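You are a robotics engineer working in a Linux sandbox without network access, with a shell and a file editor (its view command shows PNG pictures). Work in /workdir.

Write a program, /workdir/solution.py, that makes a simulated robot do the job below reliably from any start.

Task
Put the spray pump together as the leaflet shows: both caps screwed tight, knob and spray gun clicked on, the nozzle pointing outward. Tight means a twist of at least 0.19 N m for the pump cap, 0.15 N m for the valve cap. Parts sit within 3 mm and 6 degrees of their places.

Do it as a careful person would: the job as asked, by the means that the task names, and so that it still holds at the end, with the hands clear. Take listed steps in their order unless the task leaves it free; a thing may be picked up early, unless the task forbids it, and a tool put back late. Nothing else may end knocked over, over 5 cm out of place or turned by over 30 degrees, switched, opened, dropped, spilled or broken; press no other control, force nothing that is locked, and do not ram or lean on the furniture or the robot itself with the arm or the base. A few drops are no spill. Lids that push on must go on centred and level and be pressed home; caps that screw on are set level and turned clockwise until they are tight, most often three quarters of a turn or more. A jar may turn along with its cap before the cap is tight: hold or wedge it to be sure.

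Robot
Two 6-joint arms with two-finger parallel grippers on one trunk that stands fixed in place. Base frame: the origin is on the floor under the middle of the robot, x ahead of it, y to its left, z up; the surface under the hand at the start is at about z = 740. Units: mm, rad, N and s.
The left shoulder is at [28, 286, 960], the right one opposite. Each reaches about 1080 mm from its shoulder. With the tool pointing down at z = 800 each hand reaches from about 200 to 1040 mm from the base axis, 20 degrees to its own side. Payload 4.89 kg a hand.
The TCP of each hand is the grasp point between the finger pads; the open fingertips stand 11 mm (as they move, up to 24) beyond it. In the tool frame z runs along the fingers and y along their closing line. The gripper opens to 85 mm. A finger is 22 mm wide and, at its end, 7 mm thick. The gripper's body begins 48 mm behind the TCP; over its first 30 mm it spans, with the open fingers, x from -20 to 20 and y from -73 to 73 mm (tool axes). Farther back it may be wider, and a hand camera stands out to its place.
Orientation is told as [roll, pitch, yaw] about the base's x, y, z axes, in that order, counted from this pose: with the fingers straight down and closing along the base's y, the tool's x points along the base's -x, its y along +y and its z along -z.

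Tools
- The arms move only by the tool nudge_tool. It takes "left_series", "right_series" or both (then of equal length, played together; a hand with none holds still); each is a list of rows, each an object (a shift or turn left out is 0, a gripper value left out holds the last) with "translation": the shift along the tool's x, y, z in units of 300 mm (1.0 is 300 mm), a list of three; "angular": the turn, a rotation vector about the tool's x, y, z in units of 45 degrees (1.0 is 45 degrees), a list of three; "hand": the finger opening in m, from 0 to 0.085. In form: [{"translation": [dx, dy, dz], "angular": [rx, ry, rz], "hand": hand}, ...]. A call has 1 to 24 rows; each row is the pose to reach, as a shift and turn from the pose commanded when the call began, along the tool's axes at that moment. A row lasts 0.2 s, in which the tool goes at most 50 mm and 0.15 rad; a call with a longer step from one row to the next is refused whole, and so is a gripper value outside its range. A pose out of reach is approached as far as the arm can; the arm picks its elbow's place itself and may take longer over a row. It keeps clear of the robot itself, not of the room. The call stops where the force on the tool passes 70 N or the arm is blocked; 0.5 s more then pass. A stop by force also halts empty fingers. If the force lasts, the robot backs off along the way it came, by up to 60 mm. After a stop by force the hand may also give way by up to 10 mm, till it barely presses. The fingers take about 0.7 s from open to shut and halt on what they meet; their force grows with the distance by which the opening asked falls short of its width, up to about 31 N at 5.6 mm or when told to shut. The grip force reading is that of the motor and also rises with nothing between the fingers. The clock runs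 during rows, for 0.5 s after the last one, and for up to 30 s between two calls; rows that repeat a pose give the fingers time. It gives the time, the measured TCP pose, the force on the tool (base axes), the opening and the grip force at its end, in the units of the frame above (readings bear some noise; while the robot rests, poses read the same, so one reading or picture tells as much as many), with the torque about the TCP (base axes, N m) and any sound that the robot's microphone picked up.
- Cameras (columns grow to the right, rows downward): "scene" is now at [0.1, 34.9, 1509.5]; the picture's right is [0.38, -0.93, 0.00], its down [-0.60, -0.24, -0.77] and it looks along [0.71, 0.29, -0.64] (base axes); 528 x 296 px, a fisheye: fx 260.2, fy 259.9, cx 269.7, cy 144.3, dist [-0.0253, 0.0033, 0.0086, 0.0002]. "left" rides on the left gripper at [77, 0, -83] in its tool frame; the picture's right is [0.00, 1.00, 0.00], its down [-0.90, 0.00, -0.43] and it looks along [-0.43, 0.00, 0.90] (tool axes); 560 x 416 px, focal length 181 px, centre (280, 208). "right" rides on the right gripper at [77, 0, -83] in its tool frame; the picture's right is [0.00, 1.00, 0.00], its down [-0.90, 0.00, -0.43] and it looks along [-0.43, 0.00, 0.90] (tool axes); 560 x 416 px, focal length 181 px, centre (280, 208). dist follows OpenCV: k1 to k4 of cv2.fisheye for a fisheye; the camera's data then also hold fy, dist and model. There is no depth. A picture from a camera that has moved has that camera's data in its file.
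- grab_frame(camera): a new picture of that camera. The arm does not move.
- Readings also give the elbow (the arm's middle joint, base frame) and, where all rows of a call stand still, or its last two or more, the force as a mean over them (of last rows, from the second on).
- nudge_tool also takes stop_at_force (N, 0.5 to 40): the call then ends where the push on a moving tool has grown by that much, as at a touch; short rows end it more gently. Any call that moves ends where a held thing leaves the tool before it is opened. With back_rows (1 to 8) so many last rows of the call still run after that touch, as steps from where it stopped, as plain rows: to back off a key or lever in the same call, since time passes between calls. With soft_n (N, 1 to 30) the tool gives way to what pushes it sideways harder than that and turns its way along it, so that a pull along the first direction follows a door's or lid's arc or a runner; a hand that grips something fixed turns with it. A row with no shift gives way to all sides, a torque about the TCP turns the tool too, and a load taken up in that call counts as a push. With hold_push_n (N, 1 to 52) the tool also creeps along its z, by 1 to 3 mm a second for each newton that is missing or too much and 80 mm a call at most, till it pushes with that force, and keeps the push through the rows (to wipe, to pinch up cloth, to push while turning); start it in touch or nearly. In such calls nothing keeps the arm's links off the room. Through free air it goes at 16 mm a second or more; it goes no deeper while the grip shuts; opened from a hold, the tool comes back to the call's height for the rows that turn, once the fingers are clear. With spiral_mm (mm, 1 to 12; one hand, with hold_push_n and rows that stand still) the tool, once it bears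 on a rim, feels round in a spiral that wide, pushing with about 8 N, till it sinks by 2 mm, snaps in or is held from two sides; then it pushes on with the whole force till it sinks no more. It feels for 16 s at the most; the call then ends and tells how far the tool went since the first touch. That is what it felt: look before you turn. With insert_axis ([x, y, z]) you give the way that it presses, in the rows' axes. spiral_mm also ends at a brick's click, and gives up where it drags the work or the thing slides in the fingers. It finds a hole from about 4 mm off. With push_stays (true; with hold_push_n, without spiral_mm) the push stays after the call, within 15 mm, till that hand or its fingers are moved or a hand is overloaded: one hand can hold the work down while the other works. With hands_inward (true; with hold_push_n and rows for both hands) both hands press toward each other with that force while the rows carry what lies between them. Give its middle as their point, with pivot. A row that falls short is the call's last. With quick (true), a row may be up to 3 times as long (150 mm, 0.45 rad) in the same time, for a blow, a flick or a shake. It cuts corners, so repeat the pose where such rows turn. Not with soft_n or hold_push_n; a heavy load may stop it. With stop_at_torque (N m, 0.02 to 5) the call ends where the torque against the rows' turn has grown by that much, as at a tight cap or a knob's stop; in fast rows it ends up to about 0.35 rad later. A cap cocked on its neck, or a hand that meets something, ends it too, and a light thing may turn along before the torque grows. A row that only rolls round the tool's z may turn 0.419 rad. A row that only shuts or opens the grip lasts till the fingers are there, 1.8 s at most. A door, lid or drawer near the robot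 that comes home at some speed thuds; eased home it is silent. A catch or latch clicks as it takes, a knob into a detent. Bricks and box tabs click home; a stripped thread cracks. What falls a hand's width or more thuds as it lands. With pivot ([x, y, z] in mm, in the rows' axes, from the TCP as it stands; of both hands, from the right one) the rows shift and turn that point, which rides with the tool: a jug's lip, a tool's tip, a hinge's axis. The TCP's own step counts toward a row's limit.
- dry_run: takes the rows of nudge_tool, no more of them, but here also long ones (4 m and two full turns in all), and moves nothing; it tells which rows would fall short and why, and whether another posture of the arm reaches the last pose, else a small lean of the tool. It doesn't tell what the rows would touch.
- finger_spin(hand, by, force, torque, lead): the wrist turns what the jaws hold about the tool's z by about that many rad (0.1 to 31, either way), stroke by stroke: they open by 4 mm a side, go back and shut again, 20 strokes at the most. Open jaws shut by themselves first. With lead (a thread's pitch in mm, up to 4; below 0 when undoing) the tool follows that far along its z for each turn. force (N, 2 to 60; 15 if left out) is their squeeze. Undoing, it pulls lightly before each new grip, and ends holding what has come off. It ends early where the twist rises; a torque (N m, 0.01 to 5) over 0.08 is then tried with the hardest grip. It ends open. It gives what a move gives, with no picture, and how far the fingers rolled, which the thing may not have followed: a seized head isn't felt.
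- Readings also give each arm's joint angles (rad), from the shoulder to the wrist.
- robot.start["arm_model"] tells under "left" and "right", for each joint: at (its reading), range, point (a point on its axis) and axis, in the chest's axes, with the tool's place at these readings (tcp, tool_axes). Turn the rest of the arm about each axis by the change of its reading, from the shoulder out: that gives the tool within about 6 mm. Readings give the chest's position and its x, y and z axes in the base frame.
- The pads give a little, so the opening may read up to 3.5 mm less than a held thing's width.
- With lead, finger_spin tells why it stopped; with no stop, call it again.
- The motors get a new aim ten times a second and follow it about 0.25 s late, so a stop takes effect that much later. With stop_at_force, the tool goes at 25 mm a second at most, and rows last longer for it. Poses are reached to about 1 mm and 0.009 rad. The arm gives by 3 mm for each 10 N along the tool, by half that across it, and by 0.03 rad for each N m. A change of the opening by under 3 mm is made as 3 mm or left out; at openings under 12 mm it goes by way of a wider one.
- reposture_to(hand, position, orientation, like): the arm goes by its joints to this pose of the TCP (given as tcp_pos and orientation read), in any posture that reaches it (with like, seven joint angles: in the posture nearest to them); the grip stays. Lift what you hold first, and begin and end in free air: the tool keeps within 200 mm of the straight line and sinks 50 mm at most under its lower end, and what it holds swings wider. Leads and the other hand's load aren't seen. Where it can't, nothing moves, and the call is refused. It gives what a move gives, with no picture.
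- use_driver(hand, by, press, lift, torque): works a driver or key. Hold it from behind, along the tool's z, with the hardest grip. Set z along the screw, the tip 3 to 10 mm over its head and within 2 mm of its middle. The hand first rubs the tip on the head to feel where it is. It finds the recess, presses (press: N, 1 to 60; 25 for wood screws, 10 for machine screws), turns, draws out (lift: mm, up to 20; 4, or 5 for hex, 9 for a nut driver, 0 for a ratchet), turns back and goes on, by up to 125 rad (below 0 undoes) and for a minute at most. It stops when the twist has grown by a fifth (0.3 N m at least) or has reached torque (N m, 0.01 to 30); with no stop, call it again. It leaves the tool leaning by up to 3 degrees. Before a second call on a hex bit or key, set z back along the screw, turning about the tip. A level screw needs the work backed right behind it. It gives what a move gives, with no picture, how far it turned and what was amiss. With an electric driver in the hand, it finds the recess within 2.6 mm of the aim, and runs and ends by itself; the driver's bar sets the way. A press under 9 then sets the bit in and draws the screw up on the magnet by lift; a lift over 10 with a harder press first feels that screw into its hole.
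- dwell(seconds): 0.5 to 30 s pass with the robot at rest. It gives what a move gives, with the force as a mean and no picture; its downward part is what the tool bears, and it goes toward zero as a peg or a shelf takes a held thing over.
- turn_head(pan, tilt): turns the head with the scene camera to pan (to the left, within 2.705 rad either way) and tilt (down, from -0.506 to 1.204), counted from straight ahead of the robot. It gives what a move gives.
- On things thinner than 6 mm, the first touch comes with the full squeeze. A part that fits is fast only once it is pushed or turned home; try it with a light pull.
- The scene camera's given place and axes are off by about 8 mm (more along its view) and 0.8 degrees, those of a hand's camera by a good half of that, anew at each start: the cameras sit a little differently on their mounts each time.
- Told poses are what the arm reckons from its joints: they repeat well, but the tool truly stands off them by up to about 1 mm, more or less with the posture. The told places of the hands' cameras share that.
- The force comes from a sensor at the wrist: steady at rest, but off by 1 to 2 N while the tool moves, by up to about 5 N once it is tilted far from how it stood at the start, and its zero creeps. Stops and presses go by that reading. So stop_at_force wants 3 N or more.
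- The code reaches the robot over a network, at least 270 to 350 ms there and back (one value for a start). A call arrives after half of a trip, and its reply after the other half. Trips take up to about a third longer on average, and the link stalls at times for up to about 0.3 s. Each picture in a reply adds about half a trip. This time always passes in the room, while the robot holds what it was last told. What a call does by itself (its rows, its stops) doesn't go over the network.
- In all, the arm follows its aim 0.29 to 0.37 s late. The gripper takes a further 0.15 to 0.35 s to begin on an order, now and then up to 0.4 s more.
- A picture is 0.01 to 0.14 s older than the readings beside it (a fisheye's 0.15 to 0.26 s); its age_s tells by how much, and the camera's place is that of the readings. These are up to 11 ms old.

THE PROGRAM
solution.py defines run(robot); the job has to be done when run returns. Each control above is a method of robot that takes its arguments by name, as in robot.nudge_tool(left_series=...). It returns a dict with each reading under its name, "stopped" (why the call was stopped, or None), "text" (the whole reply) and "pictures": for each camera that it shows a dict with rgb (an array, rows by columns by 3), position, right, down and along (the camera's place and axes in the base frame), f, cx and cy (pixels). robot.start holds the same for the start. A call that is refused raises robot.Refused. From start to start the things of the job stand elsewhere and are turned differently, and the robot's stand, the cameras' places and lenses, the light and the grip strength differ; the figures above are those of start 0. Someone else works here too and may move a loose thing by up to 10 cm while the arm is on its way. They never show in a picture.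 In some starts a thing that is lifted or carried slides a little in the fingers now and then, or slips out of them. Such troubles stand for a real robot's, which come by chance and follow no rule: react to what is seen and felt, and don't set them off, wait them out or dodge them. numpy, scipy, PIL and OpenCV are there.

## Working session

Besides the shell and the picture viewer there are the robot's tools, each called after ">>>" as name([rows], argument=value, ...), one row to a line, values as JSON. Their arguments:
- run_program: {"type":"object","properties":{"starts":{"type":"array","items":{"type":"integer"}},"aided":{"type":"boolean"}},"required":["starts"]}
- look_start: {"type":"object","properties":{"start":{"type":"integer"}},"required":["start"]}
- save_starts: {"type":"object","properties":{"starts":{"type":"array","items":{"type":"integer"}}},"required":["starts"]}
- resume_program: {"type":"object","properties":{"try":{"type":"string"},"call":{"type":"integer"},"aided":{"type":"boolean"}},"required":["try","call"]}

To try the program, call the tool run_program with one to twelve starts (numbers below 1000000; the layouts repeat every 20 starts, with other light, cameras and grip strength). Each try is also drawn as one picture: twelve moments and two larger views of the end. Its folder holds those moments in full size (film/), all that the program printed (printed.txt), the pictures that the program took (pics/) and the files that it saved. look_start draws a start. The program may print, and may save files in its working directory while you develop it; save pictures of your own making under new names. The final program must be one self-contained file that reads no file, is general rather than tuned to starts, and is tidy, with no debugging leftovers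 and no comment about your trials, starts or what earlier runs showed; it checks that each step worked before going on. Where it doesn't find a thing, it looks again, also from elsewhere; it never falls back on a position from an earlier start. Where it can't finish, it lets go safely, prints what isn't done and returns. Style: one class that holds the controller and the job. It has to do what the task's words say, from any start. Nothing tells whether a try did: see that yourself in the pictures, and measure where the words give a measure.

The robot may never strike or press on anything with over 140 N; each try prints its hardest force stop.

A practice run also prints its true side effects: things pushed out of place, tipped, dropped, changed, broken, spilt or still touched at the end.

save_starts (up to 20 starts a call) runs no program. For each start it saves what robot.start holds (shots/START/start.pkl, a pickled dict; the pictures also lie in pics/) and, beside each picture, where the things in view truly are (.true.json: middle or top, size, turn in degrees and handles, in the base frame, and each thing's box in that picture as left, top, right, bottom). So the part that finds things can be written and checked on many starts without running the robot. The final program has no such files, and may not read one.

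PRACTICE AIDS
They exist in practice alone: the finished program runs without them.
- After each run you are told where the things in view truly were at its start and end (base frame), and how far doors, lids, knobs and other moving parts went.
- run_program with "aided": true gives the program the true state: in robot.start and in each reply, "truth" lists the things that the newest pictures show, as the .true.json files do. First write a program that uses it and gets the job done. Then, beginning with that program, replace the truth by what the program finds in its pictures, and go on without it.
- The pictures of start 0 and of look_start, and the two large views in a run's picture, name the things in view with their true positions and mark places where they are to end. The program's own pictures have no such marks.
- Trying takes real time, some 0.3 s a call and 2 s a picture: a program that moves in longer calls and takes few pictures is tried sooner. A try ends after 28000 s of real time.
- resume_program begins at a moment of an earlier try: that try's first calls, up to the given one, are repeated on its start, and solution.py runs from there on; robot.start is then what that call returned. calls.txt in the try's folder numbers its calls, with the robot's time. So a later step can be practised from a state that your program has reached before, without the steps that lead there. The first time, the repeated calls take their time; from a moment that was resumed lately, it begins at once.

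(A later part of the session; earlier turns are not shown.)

View /workdir/pics/a.png

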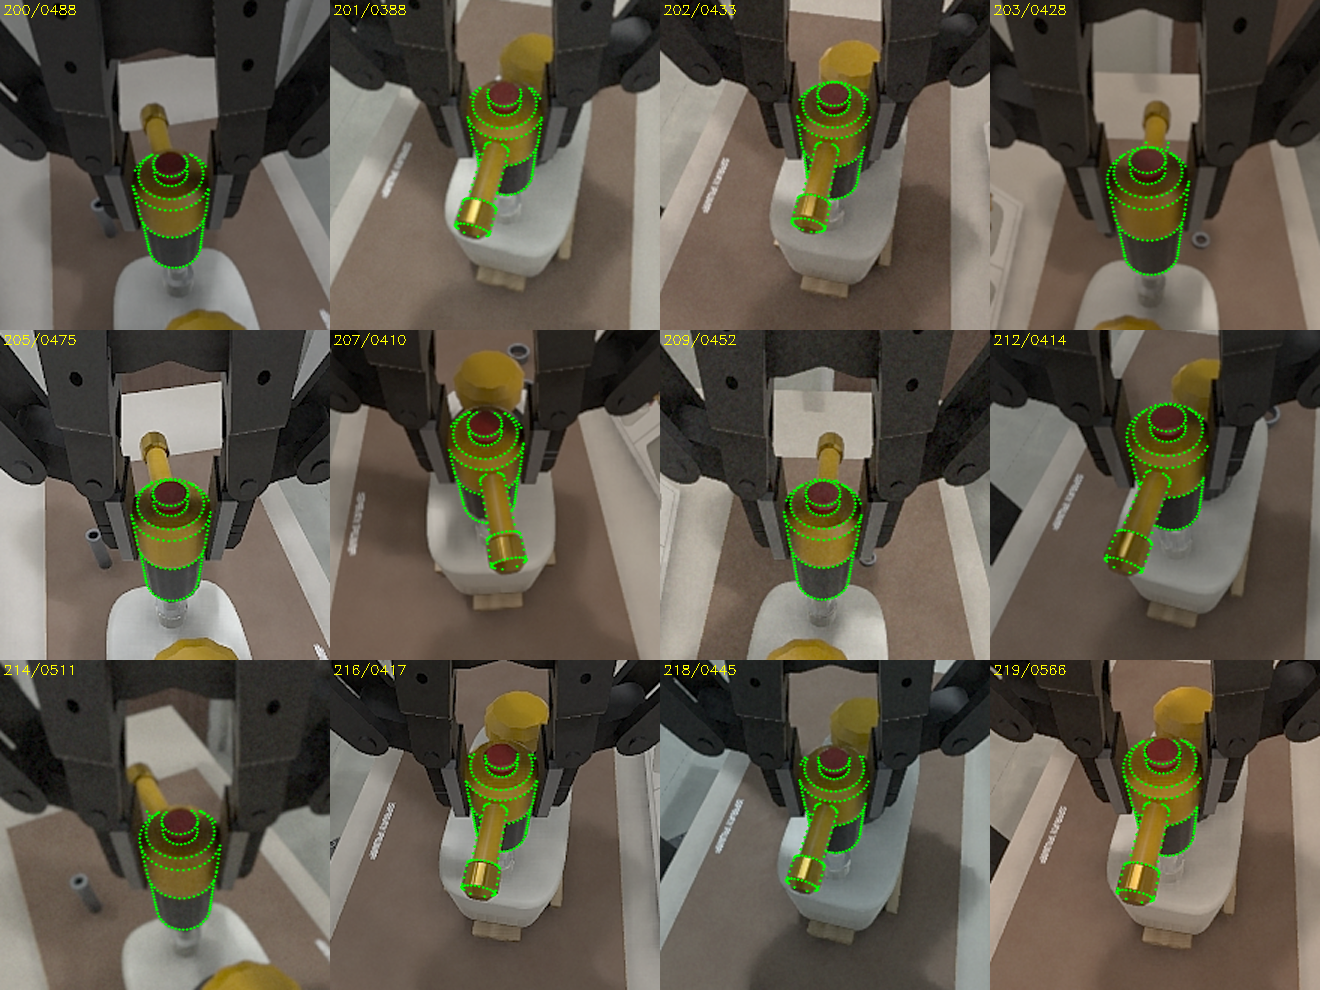

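```bash
cd /workdir && ls && wc -l src/*.py && cat src/00_head.py src/05_class.py src/10_geom.py
```

```text
body.py
build.py
c1.py
cal9.pkl
cal_left.npy
cal_right.npy
dev.py
ds.py
e1.py
e10.py
e11.py
e12.py
e13.py
e14.py
e15.py
e16.py
e17.py
e2.py
e3.py
e4.py
e5.py
e6.py
e7.py
e8.py
e9.py
ed.py
f1.py
f2.py
f3.py
f4.py
f5.py
geo0.py
lg.sh
lib0.py
lib1.py
lib2.py
lint.py
mkres.py
mont.py
o1.txt
o2.txt
off.py
opt.py
pics
runs
shots
slips.py
solution.py
src
src_011
src_012
src_015
src_019
src_023
start0
t1.py
t10.py
t11.py
t12.py
t13.pkl
t13.py
t13b.py
t14.py
t15.py
t16.py
t17.py
t18.py
t19.py
t2.py
t20.py
t21.py
t3.py
t4.py
t5.py
t6.py
t7.py
t8.pkl
t8.py
t9.py
tr.py
v1.py
v10.py
v11.py
v12.py
v2.py
v3.py
v4.py
v5.py
v6.py
v7.py
v8.py
v9.py
va.py
    96 src/00_head.py
    35 src/05_class.py
   148 src/10_geom.py
   169 src/20_vision.py
   122 src/30_tank.py
   311 src/40_parts.py
   207 src/50_motion.py
   375 src/60_grasp.py
   342 src/70_job.py
  1805 total
"""Assembles the spray pump in the leaflet's order. Lengths are in mm, forces in N, angles in degrees."""
from itertools import product
from types import SimpleNamespace as Record

import cv2
import numpy as np
from scipy.spatial import cKDTree
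from scipy.spatial.transform import Rotation

X, Y, Z = np.eye(3)
FINGERS_DOWN = np.diag([-1.0, 1.0, -1.0])
HANDS = ("left", "right")
SIDE = {"left": 1, "right": -1}
OTHER = {"left": "right", "right": "left"}

# Outlines of round things: (radius, height, colour up to the next corner), from the foot outward and up.
OUTLINES = {
    "relief valve": [(0, 0, "brass"), (6.1, 0, "brass"), (6.1, 14.5, "steel"), (6.1, 28, "steel"),
                     (3.2, 29.8, "brass"), (0, 30, "")],
    "valve cap": [(0, 25, "red"), (10.6, 25, "red"), (10.6, 0, "red"), (13.4, 0, "red"), (13.8, 28, "red"),
                  (0, 28, "")],
    "gasket": [(17.8, 0, "red"), (19.4, 0, "red"), (19.4, 8.8, "red"), (24, 8.8, "red"), (24, 12, "red"),
               (17.9, 12, "red"), (17.8, 0, "")],
    "barrel": [(0, 0, "grey"), (17, 0, "grey"), (17, 96.8, "grey"), (23.9, 96.8, "grey"), (23.9, 100.6, "grey"),
               (18.4, 100.6, "grey"), (18.4, 108, "grey"), (14.2, 108, "grey"), (14.2, 4, "grey"), (0, 4, "")],
    "piston": [(0, 0, "white"), (13.7, 0, "white"), (13.7, 6.2, "grey"), (13.7, 9.5, "white"), (13.7, 13, "white"),
               (6.2, 13, "white"), (6.2, 135, "white"), (0, 135, "")],
    "pump cap": [(6.5, 36.5, "grey"), (25, 36.5, "grey"), (25, 0, "grey"), (28.2, 0, "grey"), (28.2, 40, "grey"),
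                 (6.5, 40, "grey"), (6.5, 36.5, "")],
    "knob": [(0, 14, "any"), (6.2, 14, "any"), (6.2, 0, "yellow"), (11, 0, "yellow"), (11, 19, "yellow"),
             (20.7, 19, "yellow"), (20.7, 29, "yellow"), (15.7, 34, "yellow"), (0, 34, "")],
    "suction tube": [(0, 0, "blue"), (4.1, 0, "blue"), (4.1, 14, "white"), (4, 110, "white"), (5, 110, "white"),
                     (5, 119.3, "white"), (10.7, 119.3, "white"), (10.7, 122.6, "white"), (6.3, 122.6, "white"),
                     (6.3, 136, "white"), (0, 136, "")],
    "spray gun": [(0, 30, "grey"), (11.2, 30, "grey"), (11.2, 0, "grey"), (14.8, 0, "grey"), (14.8, 33.5, "yellow"),
                  (15.3, 33.5, "yellow"), (15.3, 53, "yellow"), (12.5, 56, "yellow"), (6.3, 56, "red"),
                  (6.3, 61, "red"), (0, 61, "")],
    "nozzle": [(4.9, 14.8, "yellow"), (4.9, 40, "brass"), (6.2, 40, "brass"), (6.2, 49.5, "brass"), (0, 52, "")],
    "pump neck": [(24, 112, "white"), (24, 136, "white"), (20.45, 136, "any"), (20.45, 108, "")],
    "valve neck": [(10, 112, "white"), (10, 130, "white"), (7.05, 130, "any"), (7.05, 112, "")],
    "gun neck": [(10.9, 112, "white"), (10.9, 131.8, "white"), (5.8, 131.5, "any"), (5.8, 108, "")],
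    "piston holder": [(15, 0, "grey"), (18.5, 0, "grey"), (18.5, 13.5, "grey"), (15, 13.5, "grey"), (15, 0, "")],
    "tube holder": [(5.9, 0, "grey"), (8.8, 0, "grey"), (8.8, 60, "grey"), (5.9, 60, "grey"), (5.9, 0, "")],
    "barrel holder": [(18.5, 0, "grey"), (22, 0, "grey"), (22, 14, "grey"), (18.5, 14, "grey"), (18.5, 0, "")],
    "valve holder": [(7.5, 0, "grey"), (11, 0, "grey"), (11, 7, "grey"), (7.5, 7, "grey"), (7.5, 0, "")],
}
NOZZLE_HEIGHT = 45

# The tank's frame: origin on the board under the pump neck, y toward the valve neck, z up.
NECKS = {"pump neck": (0, 0), "valve neck": (0, 66), "gun neck": (0, -66)}
HOLDERS = {"piston holder": (60, 290), "tube holder": (60, -200), "barrel holder": (60, 200),
           "valve holder": (-60, -190)}
TANK_HALF = np.array([52.0, 96.0])
TANK_HEIGHT = 112
NECK_HEIGHT = 136
BOARD = np.array([[-180.0, -390.0], [140.0, 390.0]])
BOARD_THICKNESS = 12
TABLE_HEIGHT = 740
SEARCH_AREA = np.array([[-250.0, -540.0], [290.0, 540.0]])
LEAFLET_LEAN = 27
LEAFLET_BOX = [((-3, -215, -5), (9, 215, 300))]
CLEAR_HEIGHT = 152
CARRY_HEIGHT = 47

# The parts in the leaflet's order.
#   mouth, touch, seat: height of the foot over the board as it enters, as it comes to rest, and when it is home
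#   top, foot: grips from either end as (width, height of the fingertips on the part, offset from its axis)
#   lying: its tilt when it lies on its side; area: how large it looks, in mm^2
#   by_colour: how much its colour counts against its edges in telling how it rests
#   probe: the opening with which the fingertips feel its top; tight: the twist in N m that a cap needs
PARTS = {
    "relief valve": Record(neck="valve neck", mouth=130, touch=112, seat=112, top=(12, 19, 0), foot=(12, 15, 0),
                           length=30, lying=90, area=280, colours=("steel", "brass"), probe=0),
    "valve cap": Record(neck="valve neck", mouth=142, touch=121.5, seat=118, top=(27.6, 9, 0), foot=(27, 13, 0),
                        length=28, lying=90, area=850, colours=("red",), probe=14, tight=0.15, pitch=2),
    "gasket": Record(neck="pump neck", mouth=136, touch=131, seat=128, top=(9.2, 5, 19.2), foot=(6, 8, 16.8),
                     length=12, lying=90, area=1000, colours=("red",), probe=38, by_colour=0.75),
    "barrel": Record(neck="pump neck", mouth=140, touch=44, seat=44, top=(36.8, 101.3, 0), foot=(34, 55, 0),
                     length=108, lying=86, area=4000, colours=("grey",), probe=27),
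    "piston": Record(neck="pump neck", mouth=152, touch=47.7, seat=47.7, top=(12.2, 110, 0), foot=(12.2, 62, 0),
                     length=135, lying=93, area=1600, colours=("white",), probe=0, holder="piston holder"),
    "pump cap": Record(neck="pump neck", mouth=183, touch=122.5, seat=116, top=(56.6, 16, 0), foot=(56.6, 18, 0),
                       length=40, lying=90, area=3200, colours=("grey",), probe=28, tight=0.19, pitch=3),
    "knob": Record(neck="pump neck", mouth=183, touch=170, seat=169, top=(41.4, 14, 0), foot=(22, 16, 0),
                   length=34, lying=64, area=1400, colours=("yellow",), probe=0, clicks=True),
    "suction tube": Record(neck="gun neck", mouth=132, touch=14, seat=14, top=(12.8, 123.4, 0), foot=(8, 85, 0),
                           length=136, lying=87, area=1200, colours=("white",), probe=0, holder="tube holder"),
    "spray gun": Record(neck="gun neck", mouth=150, touch=117.5, seat=116, top=(30.5, 30, 0), foot=(29.6, 25, 0),
                        length=61, lying=90, area=1100, colours=("yellow",), clicks=True),
}
SEARCH_ORDER = ("piston", "suction tube", "knob", "spray gun", "valve cap", "gasket", "barrel", "pump cap",
                "relief valve")

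# Where the left hand looks from, in the tank's frame, round by round; the right hand mirrors it.
SURVEY_SPOTS = ([(-45, 110), (-35, 320), (100, 300), (115, 50)], [(-100, 20), (-100, 230), (30, 440), (125, 180)],
                [(20, 30), (20, 200), (-90, 400), (130, 400), (130, 0)])

EDGE_WEIGHT = 0.6
FOUND, SURE, CERTAIN = 0.45, 0.65, 0.85
NOZZLE_SLACK = 4
HEIGHT_SLACK = 2.2
TIGHT_MARGIN = 1.8
CARRY_STRIDE = 24
ATTEMPTS = 8


class PumpAssembly:
    """Sees with the two hand cameras, plans clear grasps and fits the parts one by one."""

    def __init__(self, robot):
        self.robot = robot
        self.readings = dict(robot.start)
        self.tool = {hand: self.read_tool(hand) for hand in HANDS}
        self.lens = {hand: np.linalg.inv(self.tool[hand]) @ self.told_camera(robot.start["pictures"][hand])
                     for hand in HANDS}
        self.mount = {hand: np.eye(4) for hand in HANDS}
        self.white = {}
        self.tank = None
        self.leaflet = None
        self.loose = {}
        self.sightings = {}
        self.doubtful = set()
        self.disturbed = set()
        self.fitted = {}
        self.held = None
        self.clicked = False
        self.engaged = set()
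        self.felt = {}
        self.misses = []
        self.setbacks = (RuntimeError, robot.Refused)

    # ---------------------------------------------------------------- geometry

    @staticmethod
    def frame(position=(0, 0, 0), rotation=np.eye(3)):
        pose = np.eye(4)
        pose[:3, :3], pose[:3, 3] = rotation, position
        return pose

    @staticmethod
    def turn(axis, degrees):
        return Rotation.from_rotvec(np.radians(degrees) * np.asarray(axis, float)).as_matrix()

    @staticmethod
    def place(pose, points):
        return np.asarray(points, float) @ pose[:3, :3].T + pose[:3, 3]

    @staticmethod
    def local(pose, points):
        return (np.asarray(points, float) - pose[:3, 3]) @ pose[:3, :3]

    @staticmethod
    def unit(vectors):
        return vectors / (np.linalg.norm(vectors, axis=-1, keepdims=True) + 1e-12)

    @staticmethod
    def angle(a, b):
        """Degrees between two unit vectors."""
        return float(np.degrees(np.arccos(np.clip(a @ b, -1, 1))))

    def align(self, a, b):
        """The shortest rotation that lays one unit vector on another."""
        return self.turn(self.unit(np.cross(a, b)), self.angle(a, b))

    def shifted(self, pose, shift):
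        return self.frame(shift) @ pose

    def swung(self, pose, rotation, pivot):
        return self.frame(pivot - rotation @ pivot, rotation) @ pose

    def upright_tool(self, position, yaw=0):
        return self.frame(position, self.turn(Z, yaw) @ FINGERS_DOWN)

    def solids(self, name, pose):
        """A thing as a list of solids of revolution: (corners, materials, pose)."""
        outline = OUTLINES[name]
        found = [(np.array([c[:2] for c in outline], float), [c[2] for c in outline], pose)]
        if name == "spray gun":
            found += self.solids("nozzle", pose @ self.frame(NOZZLE_HEIGHT * Z, self.turn(Y, 90)))
        return found

    def fixtures(self, places, tank):
        return [s for name, xy in places.items() for s in self.solids(name, tank @ self.frame((*xy, 0)))]

    def skin(self, solids, spacing):
        """Points on the surface of solids; with a wide spacing, on their rims alone."""
        points = []
        for corners, _, pose in solids:
            for a, b in zip(corners[:-1], corners[1:]):
                for r, z in np.linspace(a, b, int(np.hypot(*(b - a)) / spacing) + 1, endpoint=False):
                    around = np.linspace(0, 2 * np.pi, max(int(6.3 * r / min(spacing, 6)), 8), endpoint=False)
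                    points.append(self.place(pose, np.c_[r * np.cos(around), r * np.sin(around), z + 0 * around]))
        return np.vstack(points)

    def within(self, solids, points):
        """Which points lie in the cylinders that enclose solids."""
        inside = np.zeros(len(points), bool)
        for corners, _, pose in solids:
            x, y, z = self.local(pose, points).T
            (_, low), (radius, high) = corners.min(0), corners.max(0)
            inside |= (np.hypot(x, y) < radius) & (z > low) & (z < high)
        return inside

    def cast(self, solids, origins, rays, near=0.7):
        """Distance along each ray to the first surface, and that surface's material."""
        best = np.full(len(rays), np.inf)
        material = np.full(len(rays), "", dtype="U6")
        for corners, materials, pose in solids:
            p, d = np.broadcast_to(self.local(pose, origins), rays.shape), rays @ pose[:3, :3]
            middle = (corners[:, 1].min() + corners[:, 1].max()) / 2 * Z
            ball = np.hypot(corners[:, 0], corners[:, 1] - middle[2]).max()
            close = np.flatnonzero(((p - middle) ** 2).sum(1) - ((p - middle) * d).sum(1) ** 2 < ball ** 2)
            if not len(close):
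                continue
            p, d = p[close], d[close]
            (r0, z0), (r1, z1) = corners[:-1].T[:, :, None], corners[1:].T[:, :, None]
            flat = np.abs(z1 - z0) < 0.6
            slope = (r1 - r0) / np.where(flat, 1, z1 - z0)
            radius = r0 + slope * (p[:, 2] - z0)
            a = d[:, 0] ** 2 + d[:, 1] ** 2 - (slope * d[:, 2]) ** 2 + 1e-12
            b = p[:, 0] * d[:, 0] + p[:, 1] * d[:, 1] - slope * radius * d[:, 2]
            square = b * b - a * (p[:, 0] ** 2 + p[:, 1] ** 2 - radius ** 2)
            root = np.sqrt(np.maximum(square, 0))
            t = ((z0 + z1) / 2 - p[:, 2]) / (d[:, 2] + 1e-12)
            r = np.hypot(p[:, 0] + t * d[:, 0], p[:, 1] + t * d[:, 1])
            hits = np.where(flat & (t > near) & ((r - r0) * (r - r1) <= 0), t, np.inf)
            for t in ((root - b) / a, (-root - b) / a):
                z = p[:, 2] + t * d[:, 2]
                hit = ~flat & (square > 0) & (t > near) & ((z - z0) * (z - z1) <= 0)
                hits = np.where(hit, np.minimum(hits, t), hits)
            nearer = hits.min(0) < best[close]
            best[close[nearer]] = hits.min(0)[nearer]
            material[close[nearer]] = np.array(materials)[hits.argmin(0)[nearer]]
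        return best, material

    def cast_boxes(self, pose, boxes, origin, rays):
        p, d = self.local(pose, origin), rays @ pose[:3, :3] + 1e-12
        t = (np.asarray(boxes, float)[:, :, None, :] - p) / d
        enter, leave = t.min(1).max(2), t.max(1).min(2)
        return np.where((enter < leave) & (enter > 0), enter, np.inf).min(0)

    @staticmethod
    def fingertip(opening):
        """How far the fingertips stand beyond the TCP."""
        return float(np.interp(opening, [0, 13, 28, 48, 57, 70, 85], [23.8, 24.1, 23.5, 20.9, 19.5, 16.2, 11]))

    def hand_boxes(self, opening):
        """The hand as boxes in the tool frame; the first eight are its fingers."""
        y, tip = opening / 2, self.fingertip(opening)
        elbow = 66 + 0.12 * opening
        finger = [((-11, y, tip - 38), (11, y + 7.5, tip)),
                  ((-8, y, tip - 38), (8, y + 14, tip - 5)),
                  ((-15, max(y - 3, 0), tip - 55), (15, y + 33, tip - 37)),
                  ((-19, max(y - 20, 0), -50), (19, (y + 39 + elbow) / 2, tip - 54))]
        mirrored = [((lo[0], -hi[1], lo[2]), (hi[0], -lo[1], hi[2])) for lo, hi in finger]
        body = [((-20, -elbow, -100), (20, elbow, -48)),
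                ((-38, -17, -290), (38, 17, -96)), ((-17, -38, -290), (17, 38, -96)),
                ((-29, -29, -290), (29, 29, -96)),
                ((-57, -20, -124), (-20, 20, -80)), ((38, -16, -124), (102, 16, -79))]
        return np.array(finger + mirrored + body, float)

    def box_skin(self, pose, boxes, spacing):
        points = []
        for low, high in np.asarray(boxes, float):
            lines = [np.linspace(a, b, int((b - a) / spacing) + 2) for a, b in zip(low, high)]
            grid = np.stack(np.meshgrid(*lines), -1).reshape(-1, 3)
            points.append(grid[((grid == low) | (grid == high)).any(1)])
        return self.place(pose, np.vstack(points))

    @staticmethod
    def tank_boxes(margin=0):
        return [((-x - margin, -y - margin, 0), (x + margin, y + margin, z + margin))
                for x, y, z in ((52, 60, 104), (46, 84, 106), (26, 95, 104), (38, 78, 112))]

    @staticmethod
    def block_boxes():
        """The wooden blocks that hold the tank."""
        return [((-69, -57, 0), (69, 57, 21)), ((-22, -113, 0), (22, 113, 21))]
```

```bash
cd /workdir && cat src/20_vision.py src/30_tank.py
```

```text
    # ---------------------------------------------------------------- pictures

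    def told_camera(self, picture):
        axes = np.array([picture["right"], picture["down"], picture["along"]]).T
        return self.frame(picture["position"], Rotation.from_matrix(axes).as_matrix())

    def make_view(self, hand, picture, tool, opening):
        told, rgb = self.told_camera(picture), np.asarray(picture["rgb"], np.float32)
        return Record(hand=hand, told=told, camera=told @ self.mount[hand], tool=tool, opening=opening, rgb=rgb,
                      log=cv2.GaussianBlur(np.log(rgb + 14), (0, 0), 0.6), f=picture["f"],
                      centre=np.array([picture["cx"], picture["cy"]]) - 0.5, shades=None)

    def look(self, hand):
        picture = self.robot.grab_frame(camera=hand)["pictures"][hand]
        self.tool[hand] = self.told_camera(picture) @ np.linalg.inv(self.lens[hand])
        return self.make_view(hand, picture, self.tool[hand], self.opening(hand))

    def project(self, view, points, camera=None):
        q = self.local(view.camera if camera is None else camera, points)
        return q[..., :2] / np.maximum(q[..., 2:], 1.0) * view.f + view.centre

    def rays(self, view, pixels):
        flat = (np.asarray(pixels, float) - view.centre) / view.f
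        return self.unit(np.concatenate([flat, np.ones_like(flat[..., :1])], -1) @ view.camera[:3, :3].T)

    def on_plane(self, view, pixels, height):
        rays, eye = self.rays(view, pixels), view.camera[:3, 3]
        return eye + rays * (height - eye[2]) / np.minimum(rays[..., 2:], -0.05)

    @staticmethod
    def sample(image, pixels):
        grid = np.ascontiguousarray(pixels, np.float32)
        return cv2.remap(image, grid[..., 0], grid[..., 1], cv2.INTER_LINEAR, borderMode=cv2.BORDER_REPLICATE)

    @staticmethod
    def in_picture(view, pixels, margin=3):
        return ((pixels >= margin) & (pixels <= np.array(view.rgb.shape[1::-1]) - 1 - margin)).all(-1)

    def obstruction(self, view, rays, others=(), tank=True):
        """Distance along rays from the camera to the fingers, the leaflet, the tank's body or other things."""
        eye = view.camera[:3, 3]
        far = self.cast_boxes(view.tool, self.hand_boxes(view.opening)[:9], eye, rays)
        if self.leaflet is not None:
            far = np.minimum(far, self.cast_boxes(self.leaflet, LEAFLET_BOX, eye, rays))
        if tank and self.tank is not None:
            far = np.minimum(far, self.cast_boxes(self.tank, self.tank_boxes(), eye, rays))
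        return np.minimum(far, self.cast(others, eye, rays)[0])

    # ---------------------------------------------------------------- fitting outlines to edges

    def contour(self, view, solids, others=()):
        """Visible points on the rims and silhouettes of solids, with their pixels and normals in the picture."""
        eye = view.camera[:3, 3]
        points, tangents = [], []
        for corners, _, pose in solids:
            e = self.local(pose, eye)
            p, t = [], []
            for k, (r, z) in enumerate(corners):
                if r > 0 and not (k and (corners[0] == corners[k]).all()):
                    a = np.linspace(0, 2 * np.pi, int(14 + 2.2 * r), endpoint=False)
                    p.append(np.c_[r * np.cos(a), r * np.sin(a), np.full(len(a), z)])
                    t.append(np.c_[-np.sin(a), np.cos(a), 0 * a])
            for (r0, z0), (r1, z1) in zip(corners[:-1], corners[1:]):
                slope = (r1 - r0) / max(z1 - z0, 1e-3)
                cosine = (r0 + slope * (e[2] - z0)) / (np.hypot(e[0], e[1]) + 1e-6)
                if z1 - z0 > 2 and abs(cosine) < 1:
                    count = int((z1 - z0) / 3) + 1
                    z = z0 + (z1 - z0) * (np.arange(count) + 0.5) / count
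                    r = r0 + slope * (z - z0)
                    for a in np.arctan2(e[1], e[0]) + np.arccos(cosine) * np.array([1, -1]):
                        p.append(np.c_[r * np.cos(a), r * np.sin(a), z])
                        t.append(np.tile([slope * np.cos(a), slope * np.sin(a), 1], (count, 1)))
            points.append(self.place(pose, np.vstack(p)))
            tangents.append(np.vstack(t) @ pose[:3, :3].T)
        points, tangents = np.vstack(points), np.vstack(tangents)
        rays, distance = self.unit(points - eye), np.linalg.norm(points - eye, axis=1)
        pixels = self.project(view, points)
        seen = (self.in_picture(view, pixels) & np.isinf(self.cast(solids, points, -rays)[0])
                & (self.obstruction(view, rays, others) > distance - 1))
        along = self.unit(self.project(view, points + 0.1 * tangents) - pixels)
        return points[seen], pixels[seen], np.c_[-along[:, 1], along[:, 0]][seen]

    def edges_near(self, view, pixels, normals, reach):
        """Offset to the likeliest edge along each normal, and that edge's strength."""
        steps = np.arange(-reach - 1, reach + 1.01, 0.25)
        line = pixels[:, None] + steps[:, None] * normals[:, None]
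        along = np.c_[normals[:, 1], -normals[:, 0]][:, None]
        profile = sum(self.sample(view.log, line + k * along) for k in (-1, 0, 1)) / 3
        slope, steps = np.linalg.norm(profile[:, 4:] - profile[:, :-4], axis=2), steps[2:-2]
        middle = slope[:, 2:-2]
        peak = (middle >= slope[:, 1:-3]) & (middle > slope[:, 3:-1])
        merit = np.where(peak, np.sqrt(middle) * np.exp(-0.5 * (steps[2:-2] / reach) ** 2), 0)
        row, k = np.arange(len(pixels)), merit.argmax(1) + 2
        before, top, after = slope[row, k - 2], slope[row, k], slope[row, k + 2]
        fraction = 0.25 * (before - after) / np.minimum(before - 2 * top + after, -1e-6)
        return steps[k] + np.clip(fraction, -0.4, 0.4), np.where(merit.max(1) > 0, top, 0)

    def match(self, view, solids, others, reach):
        points, pixels, normals = self.contour(view, solids, others)
        if len(points) < 4:
            return None
        offset, strength = self.edges_near(view, pixels, normals, reach)
        return Record(view=view, points=points, normals=normals, targets=pixels + offset[:, None] * normals,
                      offset=offset, weight=np.clip((strength - 0.035) / 0.12, 0, 1))

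    @staticmethod
    def solve(residuals, weights, start, spread, scale):
        """Robust least squares with a Gaussian prior of the given spread about zero."""
        x = start.copy()
        base = residuals(x)
        jacobian = np.array([residuals(x + 0.01 * e) - base for e in np.eye(len(x))]).T / 0.01
        for _ in range(5):
            error = base + jacobian @ (x - start)
            w = weights / (1 + (error / scale) ** 2) ** 1.5
            normal = jacobian.T @ (jacobian * w[:, None]) + np.diag(spread ** -2.0)
            x -= np.linalg.solve(normal, jacobian.T @ (w * error) + x * spread ** -2.0)
        return x

    def fit(self, shape, pose, views, spread, axes=np.eye(3), pivot=None, others=(), reaches=(3, 2, 1.5, 1.2),
            prior=None):
        """Moves a shape onto its edges. spread: how far it may shift (mm) and turn (degrees) in the given axes.

        Returns the pose and the share of the visible outline that lies on an edge."""
        prior = pose if prior is None else prior
        pivot = prior[:3, 3] if pivot is None else pivot
        spread = np.maximum(np.array(spread, float), 1e-3)

        def posed(x):
            return self.shifted(self.swung(prior, self.turn(axes @ x[3:], 1), pivot), axes @ x[:3])

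        change = pose @ np.linalg.inv(prior)
        x = np.r_[(self.place(change, pivot) - pivot) @ axes,
                  Rotation.from_matrix(change[:3, :3]).as_rotvec(degrees=True) @ axes]
        support = 0.0
        for reach in (*reaches, None):
            pose = posed(x)
            matches = [m for m in (self.match(v, shape(pose), others, reach or 1.2) for v in views) if m]
            if not matches:
                return pose, 0.0
            weights = np.concatenate([m.weight for m in matches])
            if reach is None:
                support = float(np.mean(weights * (np.abs(np.concatenate([m.offset for m in matches])) < 0.75)))
                break
            own = [self.local(pose, m.points) for m in matches]

            def residuals(x):
                moved = posed(x)
                return np.concatenate([((self.project(m.view, self.place(moved, p)) - m.targets) * m.normals).sum(1)
                                       for m, p in zip(matches, own)])

            x = self.solve(residuals, weights * EDGE_WEIGHT, x, spread, reach / 2.2)
        return pose, support

    def edge_merit(self, view, pixels, normals):
        """For each row of pixels, how well they lie on edges that run across the normals."""
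        grey = cv2.GaussianBlur(view.log.mean(2), (0, 0), 0.8)
        slope = np.dstack([cv2.Sobel(grey, cv2.CV_32F, 1, 0), cv2.Sobel(grey, cv2.CV_32F, 0, 1)]) / 8
        found = self.sample(slope, pixels)
        across = np.abs((found * normals).sum(2))
        return (np.minimum(across / 0.05, 1) * (across / (np.linalg.norm(found, axis=2) + 1e-3)) ** 4).mean(1)

    def edge_shift(self, view, solids, radius):
        """The shift in pixels that lays a whole outline best on the picture's edges."""
        _, pixels, normals = self.contour(view, solids)
        if len(pixels) < 20:
            return np.zeros(2)
        shifts = np.mgrid[-radius:radius + 1, -radius:radius + 1].reshape(2, -1).T.astype(float)
        return shifts[self.edge_merit(view, pixels + shifts[:, None], normals).argmax()]

    # ---------------------------------------------------------------- finding the tank, calibrating the cameras

    def spot_tank(self, view):
        """Rough pose of the white tank on the brown board, and how well the picture agrees with it."""
        top = np.mgrid[-42:43:14, -84:85:14].reshape(2, -1).T
        top = top[np.hypot(*top.T) > 30]
        ring = np.mgrid[-200:161:20, -410:411:20].reshape(2, -1).T
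        ring = ring[(np.abs(ring) > (110, 150)).any(1)]
        on_board = ((ring > BOARD[0]) & (ring < BOARD[1])).all(1)
        keep = ~on_board | (np.arange(len(ring)) % 2 == 0)
        points = np.vstack([np.c_[top, np.full(len(top), TANK_HEIGHT)], np.c_[ring, np.zeros(len(ring))][keep]])
        expected = np.r_[np.ones(len(top)), np.where(on_board, 0, 0.6)[keep]]
        blue = cv2.GaussianBlur(view.log[..., 2], (0, 0), 1.5)
        pixels = np.mgrid[:blue.shape[0], :blue.shape[1]][::-1].reshape(2, -1).T
        free = np.isinf(self.obstruction(view, self.rays(view, pixels), tank=False)).reshape(blue.shape)
        free = np.pad(free[1:-1, 1:-1], 1).astype(np.float32)
        best = (-1.0, np.array([600.0, 0.0]), 0.0)
        for span, step, swing, turn in ((360, 15, 42, 6), (18, 3, 6, 1.5)):
            _, middle, heading = best
            spots = middle + np.mgrid[-span:span + 1:step, -span:span + 1:step].reshape(2, -1).T
            spots = np.c_[spots, np.full(len(spots), TABLE_HEIGHT + BOARD_THICKNESS)]
            for yaw in heading + np.arange(-swing, swing + 0.1, turn):
                pixels = self.project(view, spots[:, None] + points @ self.turn(Z, yaw).T)
                w, value = self.sample(free, pixels), self.sample(blue, pixels)
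                count = w.sum(1, keepdims=True) + 1e-6
                a = value - (w * value).sum(1, keepdims=True) / count
                b = expected - (w * expected).sum(1, keepdims=True) / count
                merit = (w * a * b).sum(1) / np.sqrt((w * a * a).sum(1) * (w * b * b).sum(1) + 1e-6)
                merit *= np.minimum(count[:, 0] / len(points) / 0.7, 1)
                if merit.max() > best[0]:
                    best = (float(merit.max()), spots[merit.argmax(), :2], yaw)
        return self.frame((*best[1], TABLE_HEIGHT + BOARD_THICKNESS), self.turn(Z, best[2])), best[0]

    def fit_camera(self, views, tank, height_spread):
        """Fits a hand camera's mount and the tank's pose to views of the necks; returns the support."""
        hand = views[0].hand
        base_mount = self.mount[hand]
        spread = np.array([8, 8, 10, 0.8, 0.8, 0.8, 20, 20, height_spread, 4], float)

        def posed(x):
            return (base_mount @ self.frame(x[:3], self.turn(x[3:6], 1)),
                    self.frame(tank[:3, 3] + x[6:9], self.turn(Z, x[9]) @ tank[:3, :3]))

        x, support = np.zeros(10), 0.0
        for search, reach in ((28, 3), (10, 3), (0, 3), (0, 2), (0, 1.5), (0, 1.2), (0, 1.2)):
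            self.mount[hand], self.tank = posed(x)
            necks, matches = self.fixtures(NECKS, self.tank), []
            for view in views:
                view.camera = view.told @ self.mount[hand]
                shift = self.edge_shift(view, necks[:1] if search > 10 else necks, search) if search else 0
                matches.append(self.match(Record(**{**vars(view), "centre": view.centre + shift}),
                                          necks[:1] if search > 10 else necks, (), reach))
            matches = [(v, m) for v, m in zip(views, matches) if m]
            if not matches:
                return 0.0
            own = [self.local(self.tank, m.points) for _, m in matches]
            weights = np.concatenate([m.weight for _, m in matches])
            support = float(np.mean(weights * (np.abs(np.concatenate([m.offset for _, m in matches])) < 0.75)))

            def residuals(x):
                mount, pose = posed(x)
                return np.concatenate([((self.project(v, self.place(pose, p), v.told @ mount) - m.targets)
                                        * m.normals).sum(1) for (v, m), p in zip(matches, own)])

            x = self.solve(residuals, weights * EDGE_WEIGHT, x, spread, 20 if search else reach / 2.2)
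        self.mount[hand], self.tank = posed(x)
        for view in views:
            view.camera = view.told @ self.mount[hand]
        return support

    def calibrate(self, hand):
        """Finds the tank, learns how the hand's camera sits, and feels the neck's rim for the true height."""
        side = SIDE[hand]
        for spot in ((550, 60 * side), (680, 160 * side), (470, -60 * side)):
            self.go(hand, self.upright_tool((*spot, TABLE_HEIGHT + 380)), 85)
            tank, merit = self.spot_tank(self.look(hand))
            if merit < 0.5:
                continue
            views, self.mount[hand] = [], np.eye(4)
            for offset, yaw in (((5, 0, 258), 0), ((45, 50 * side, 198), 0), ((5, 0, 198), 90 * side),
                                ((5, 0, 198), 0), ((5, 0, 198), -90 * side)):
                self.go(hand, self.upright_tool(self.place(tank, offset), yaw))
                views.append(self.look(hand))
            if self.fit_camera(views, tank, 3) < 0.3:
                continue
            rise = self.feel_rise(hand, self.place(self.tank, NECK_HEIGHT * Z), 38, 0)
            self.go(hand, self.shifted(self.tool[hand], 60 * Z), 85)
            self.mount[hand] = np.eye(4)
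            if rise > -10 and self.fit_camera(views, self.shifted(self.tank, rise * Z), 0.01) > 0.3:
                self.balance_white(views)
                return views[0]
        raise RuntimeError("the tank was not found")

    def find_leaflet(self, views):
        """Lays the grid of the leaflet's panels on the dark lines that the views show behind the board."""
        grid = np.array([(0, y, z) for y in range(-195, 200, 15) for z in (13, 101, 189)]
                        + [(0, y, z) for y in (-201, -100, 0, 100, 201) for z in range(20, 190, 12)], float)
        lines = [np.minimum(cv2.morphologyEx(view.log.mean(2), cv2.MORPH_BLACKHAT, np.ones((5, 5))), 0.1)
                 for view in views]
        best = (-1.0, np.array([205.0, 0, -BOARD_THICKNESS]), 0.0)
        for depth, width, step, swing, turn in ((75, 150, 3, 22, 1.5), (4, 4, 1, 1.5, 0.5)):
            _, middle, heading = best
            spots = middle + np.mgrid[-depth:depth + 1:step, -width:width + 1:step, :1].reshape(3, -1).T
            for yaw in heading + np.arange(-swing, swing + 0.1, turn):
                points = spots[:, None] + grid @ (self.turn(Z, yaw) @ self.turn(Y, LEAFLET_LEAN)).T
                points = self.place(self.tank, points)
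                merit = sum(self.sample(line, self.project(v, points)).mean(1) for v, line in zip(views, lines))
                if merit.max() > best[0]:
                    best = (float(merit.max()), spots[merit.argmax()], yaw)
        self.leaflet = self.tank @ self.frame(best[1], self.turn(Z, best[2]) @ self.turn(Y, LEAFLET_LEAN))

    def fixed_solids(self, tank):
        """The necks and the parts that are fitted to them."""
        return self.fixtures(NECKS, tank) + [s for n, own in self.fitted.items() for s in self.solids(n, tank @ own)]

    def follow_tank(self, views, others=()):
        """The tank has play between its blocks: fits its place anew to what is seen on top of it."""
        tank, support = self.fit(self.fixed_solids, self.tank, views, (1.5, 1.5, 0, 0, 0, 1), others=others,
                                 reaches=(2.5, 1.5, 1.2))
        if support > 0.3:
            self.tank = tank
```

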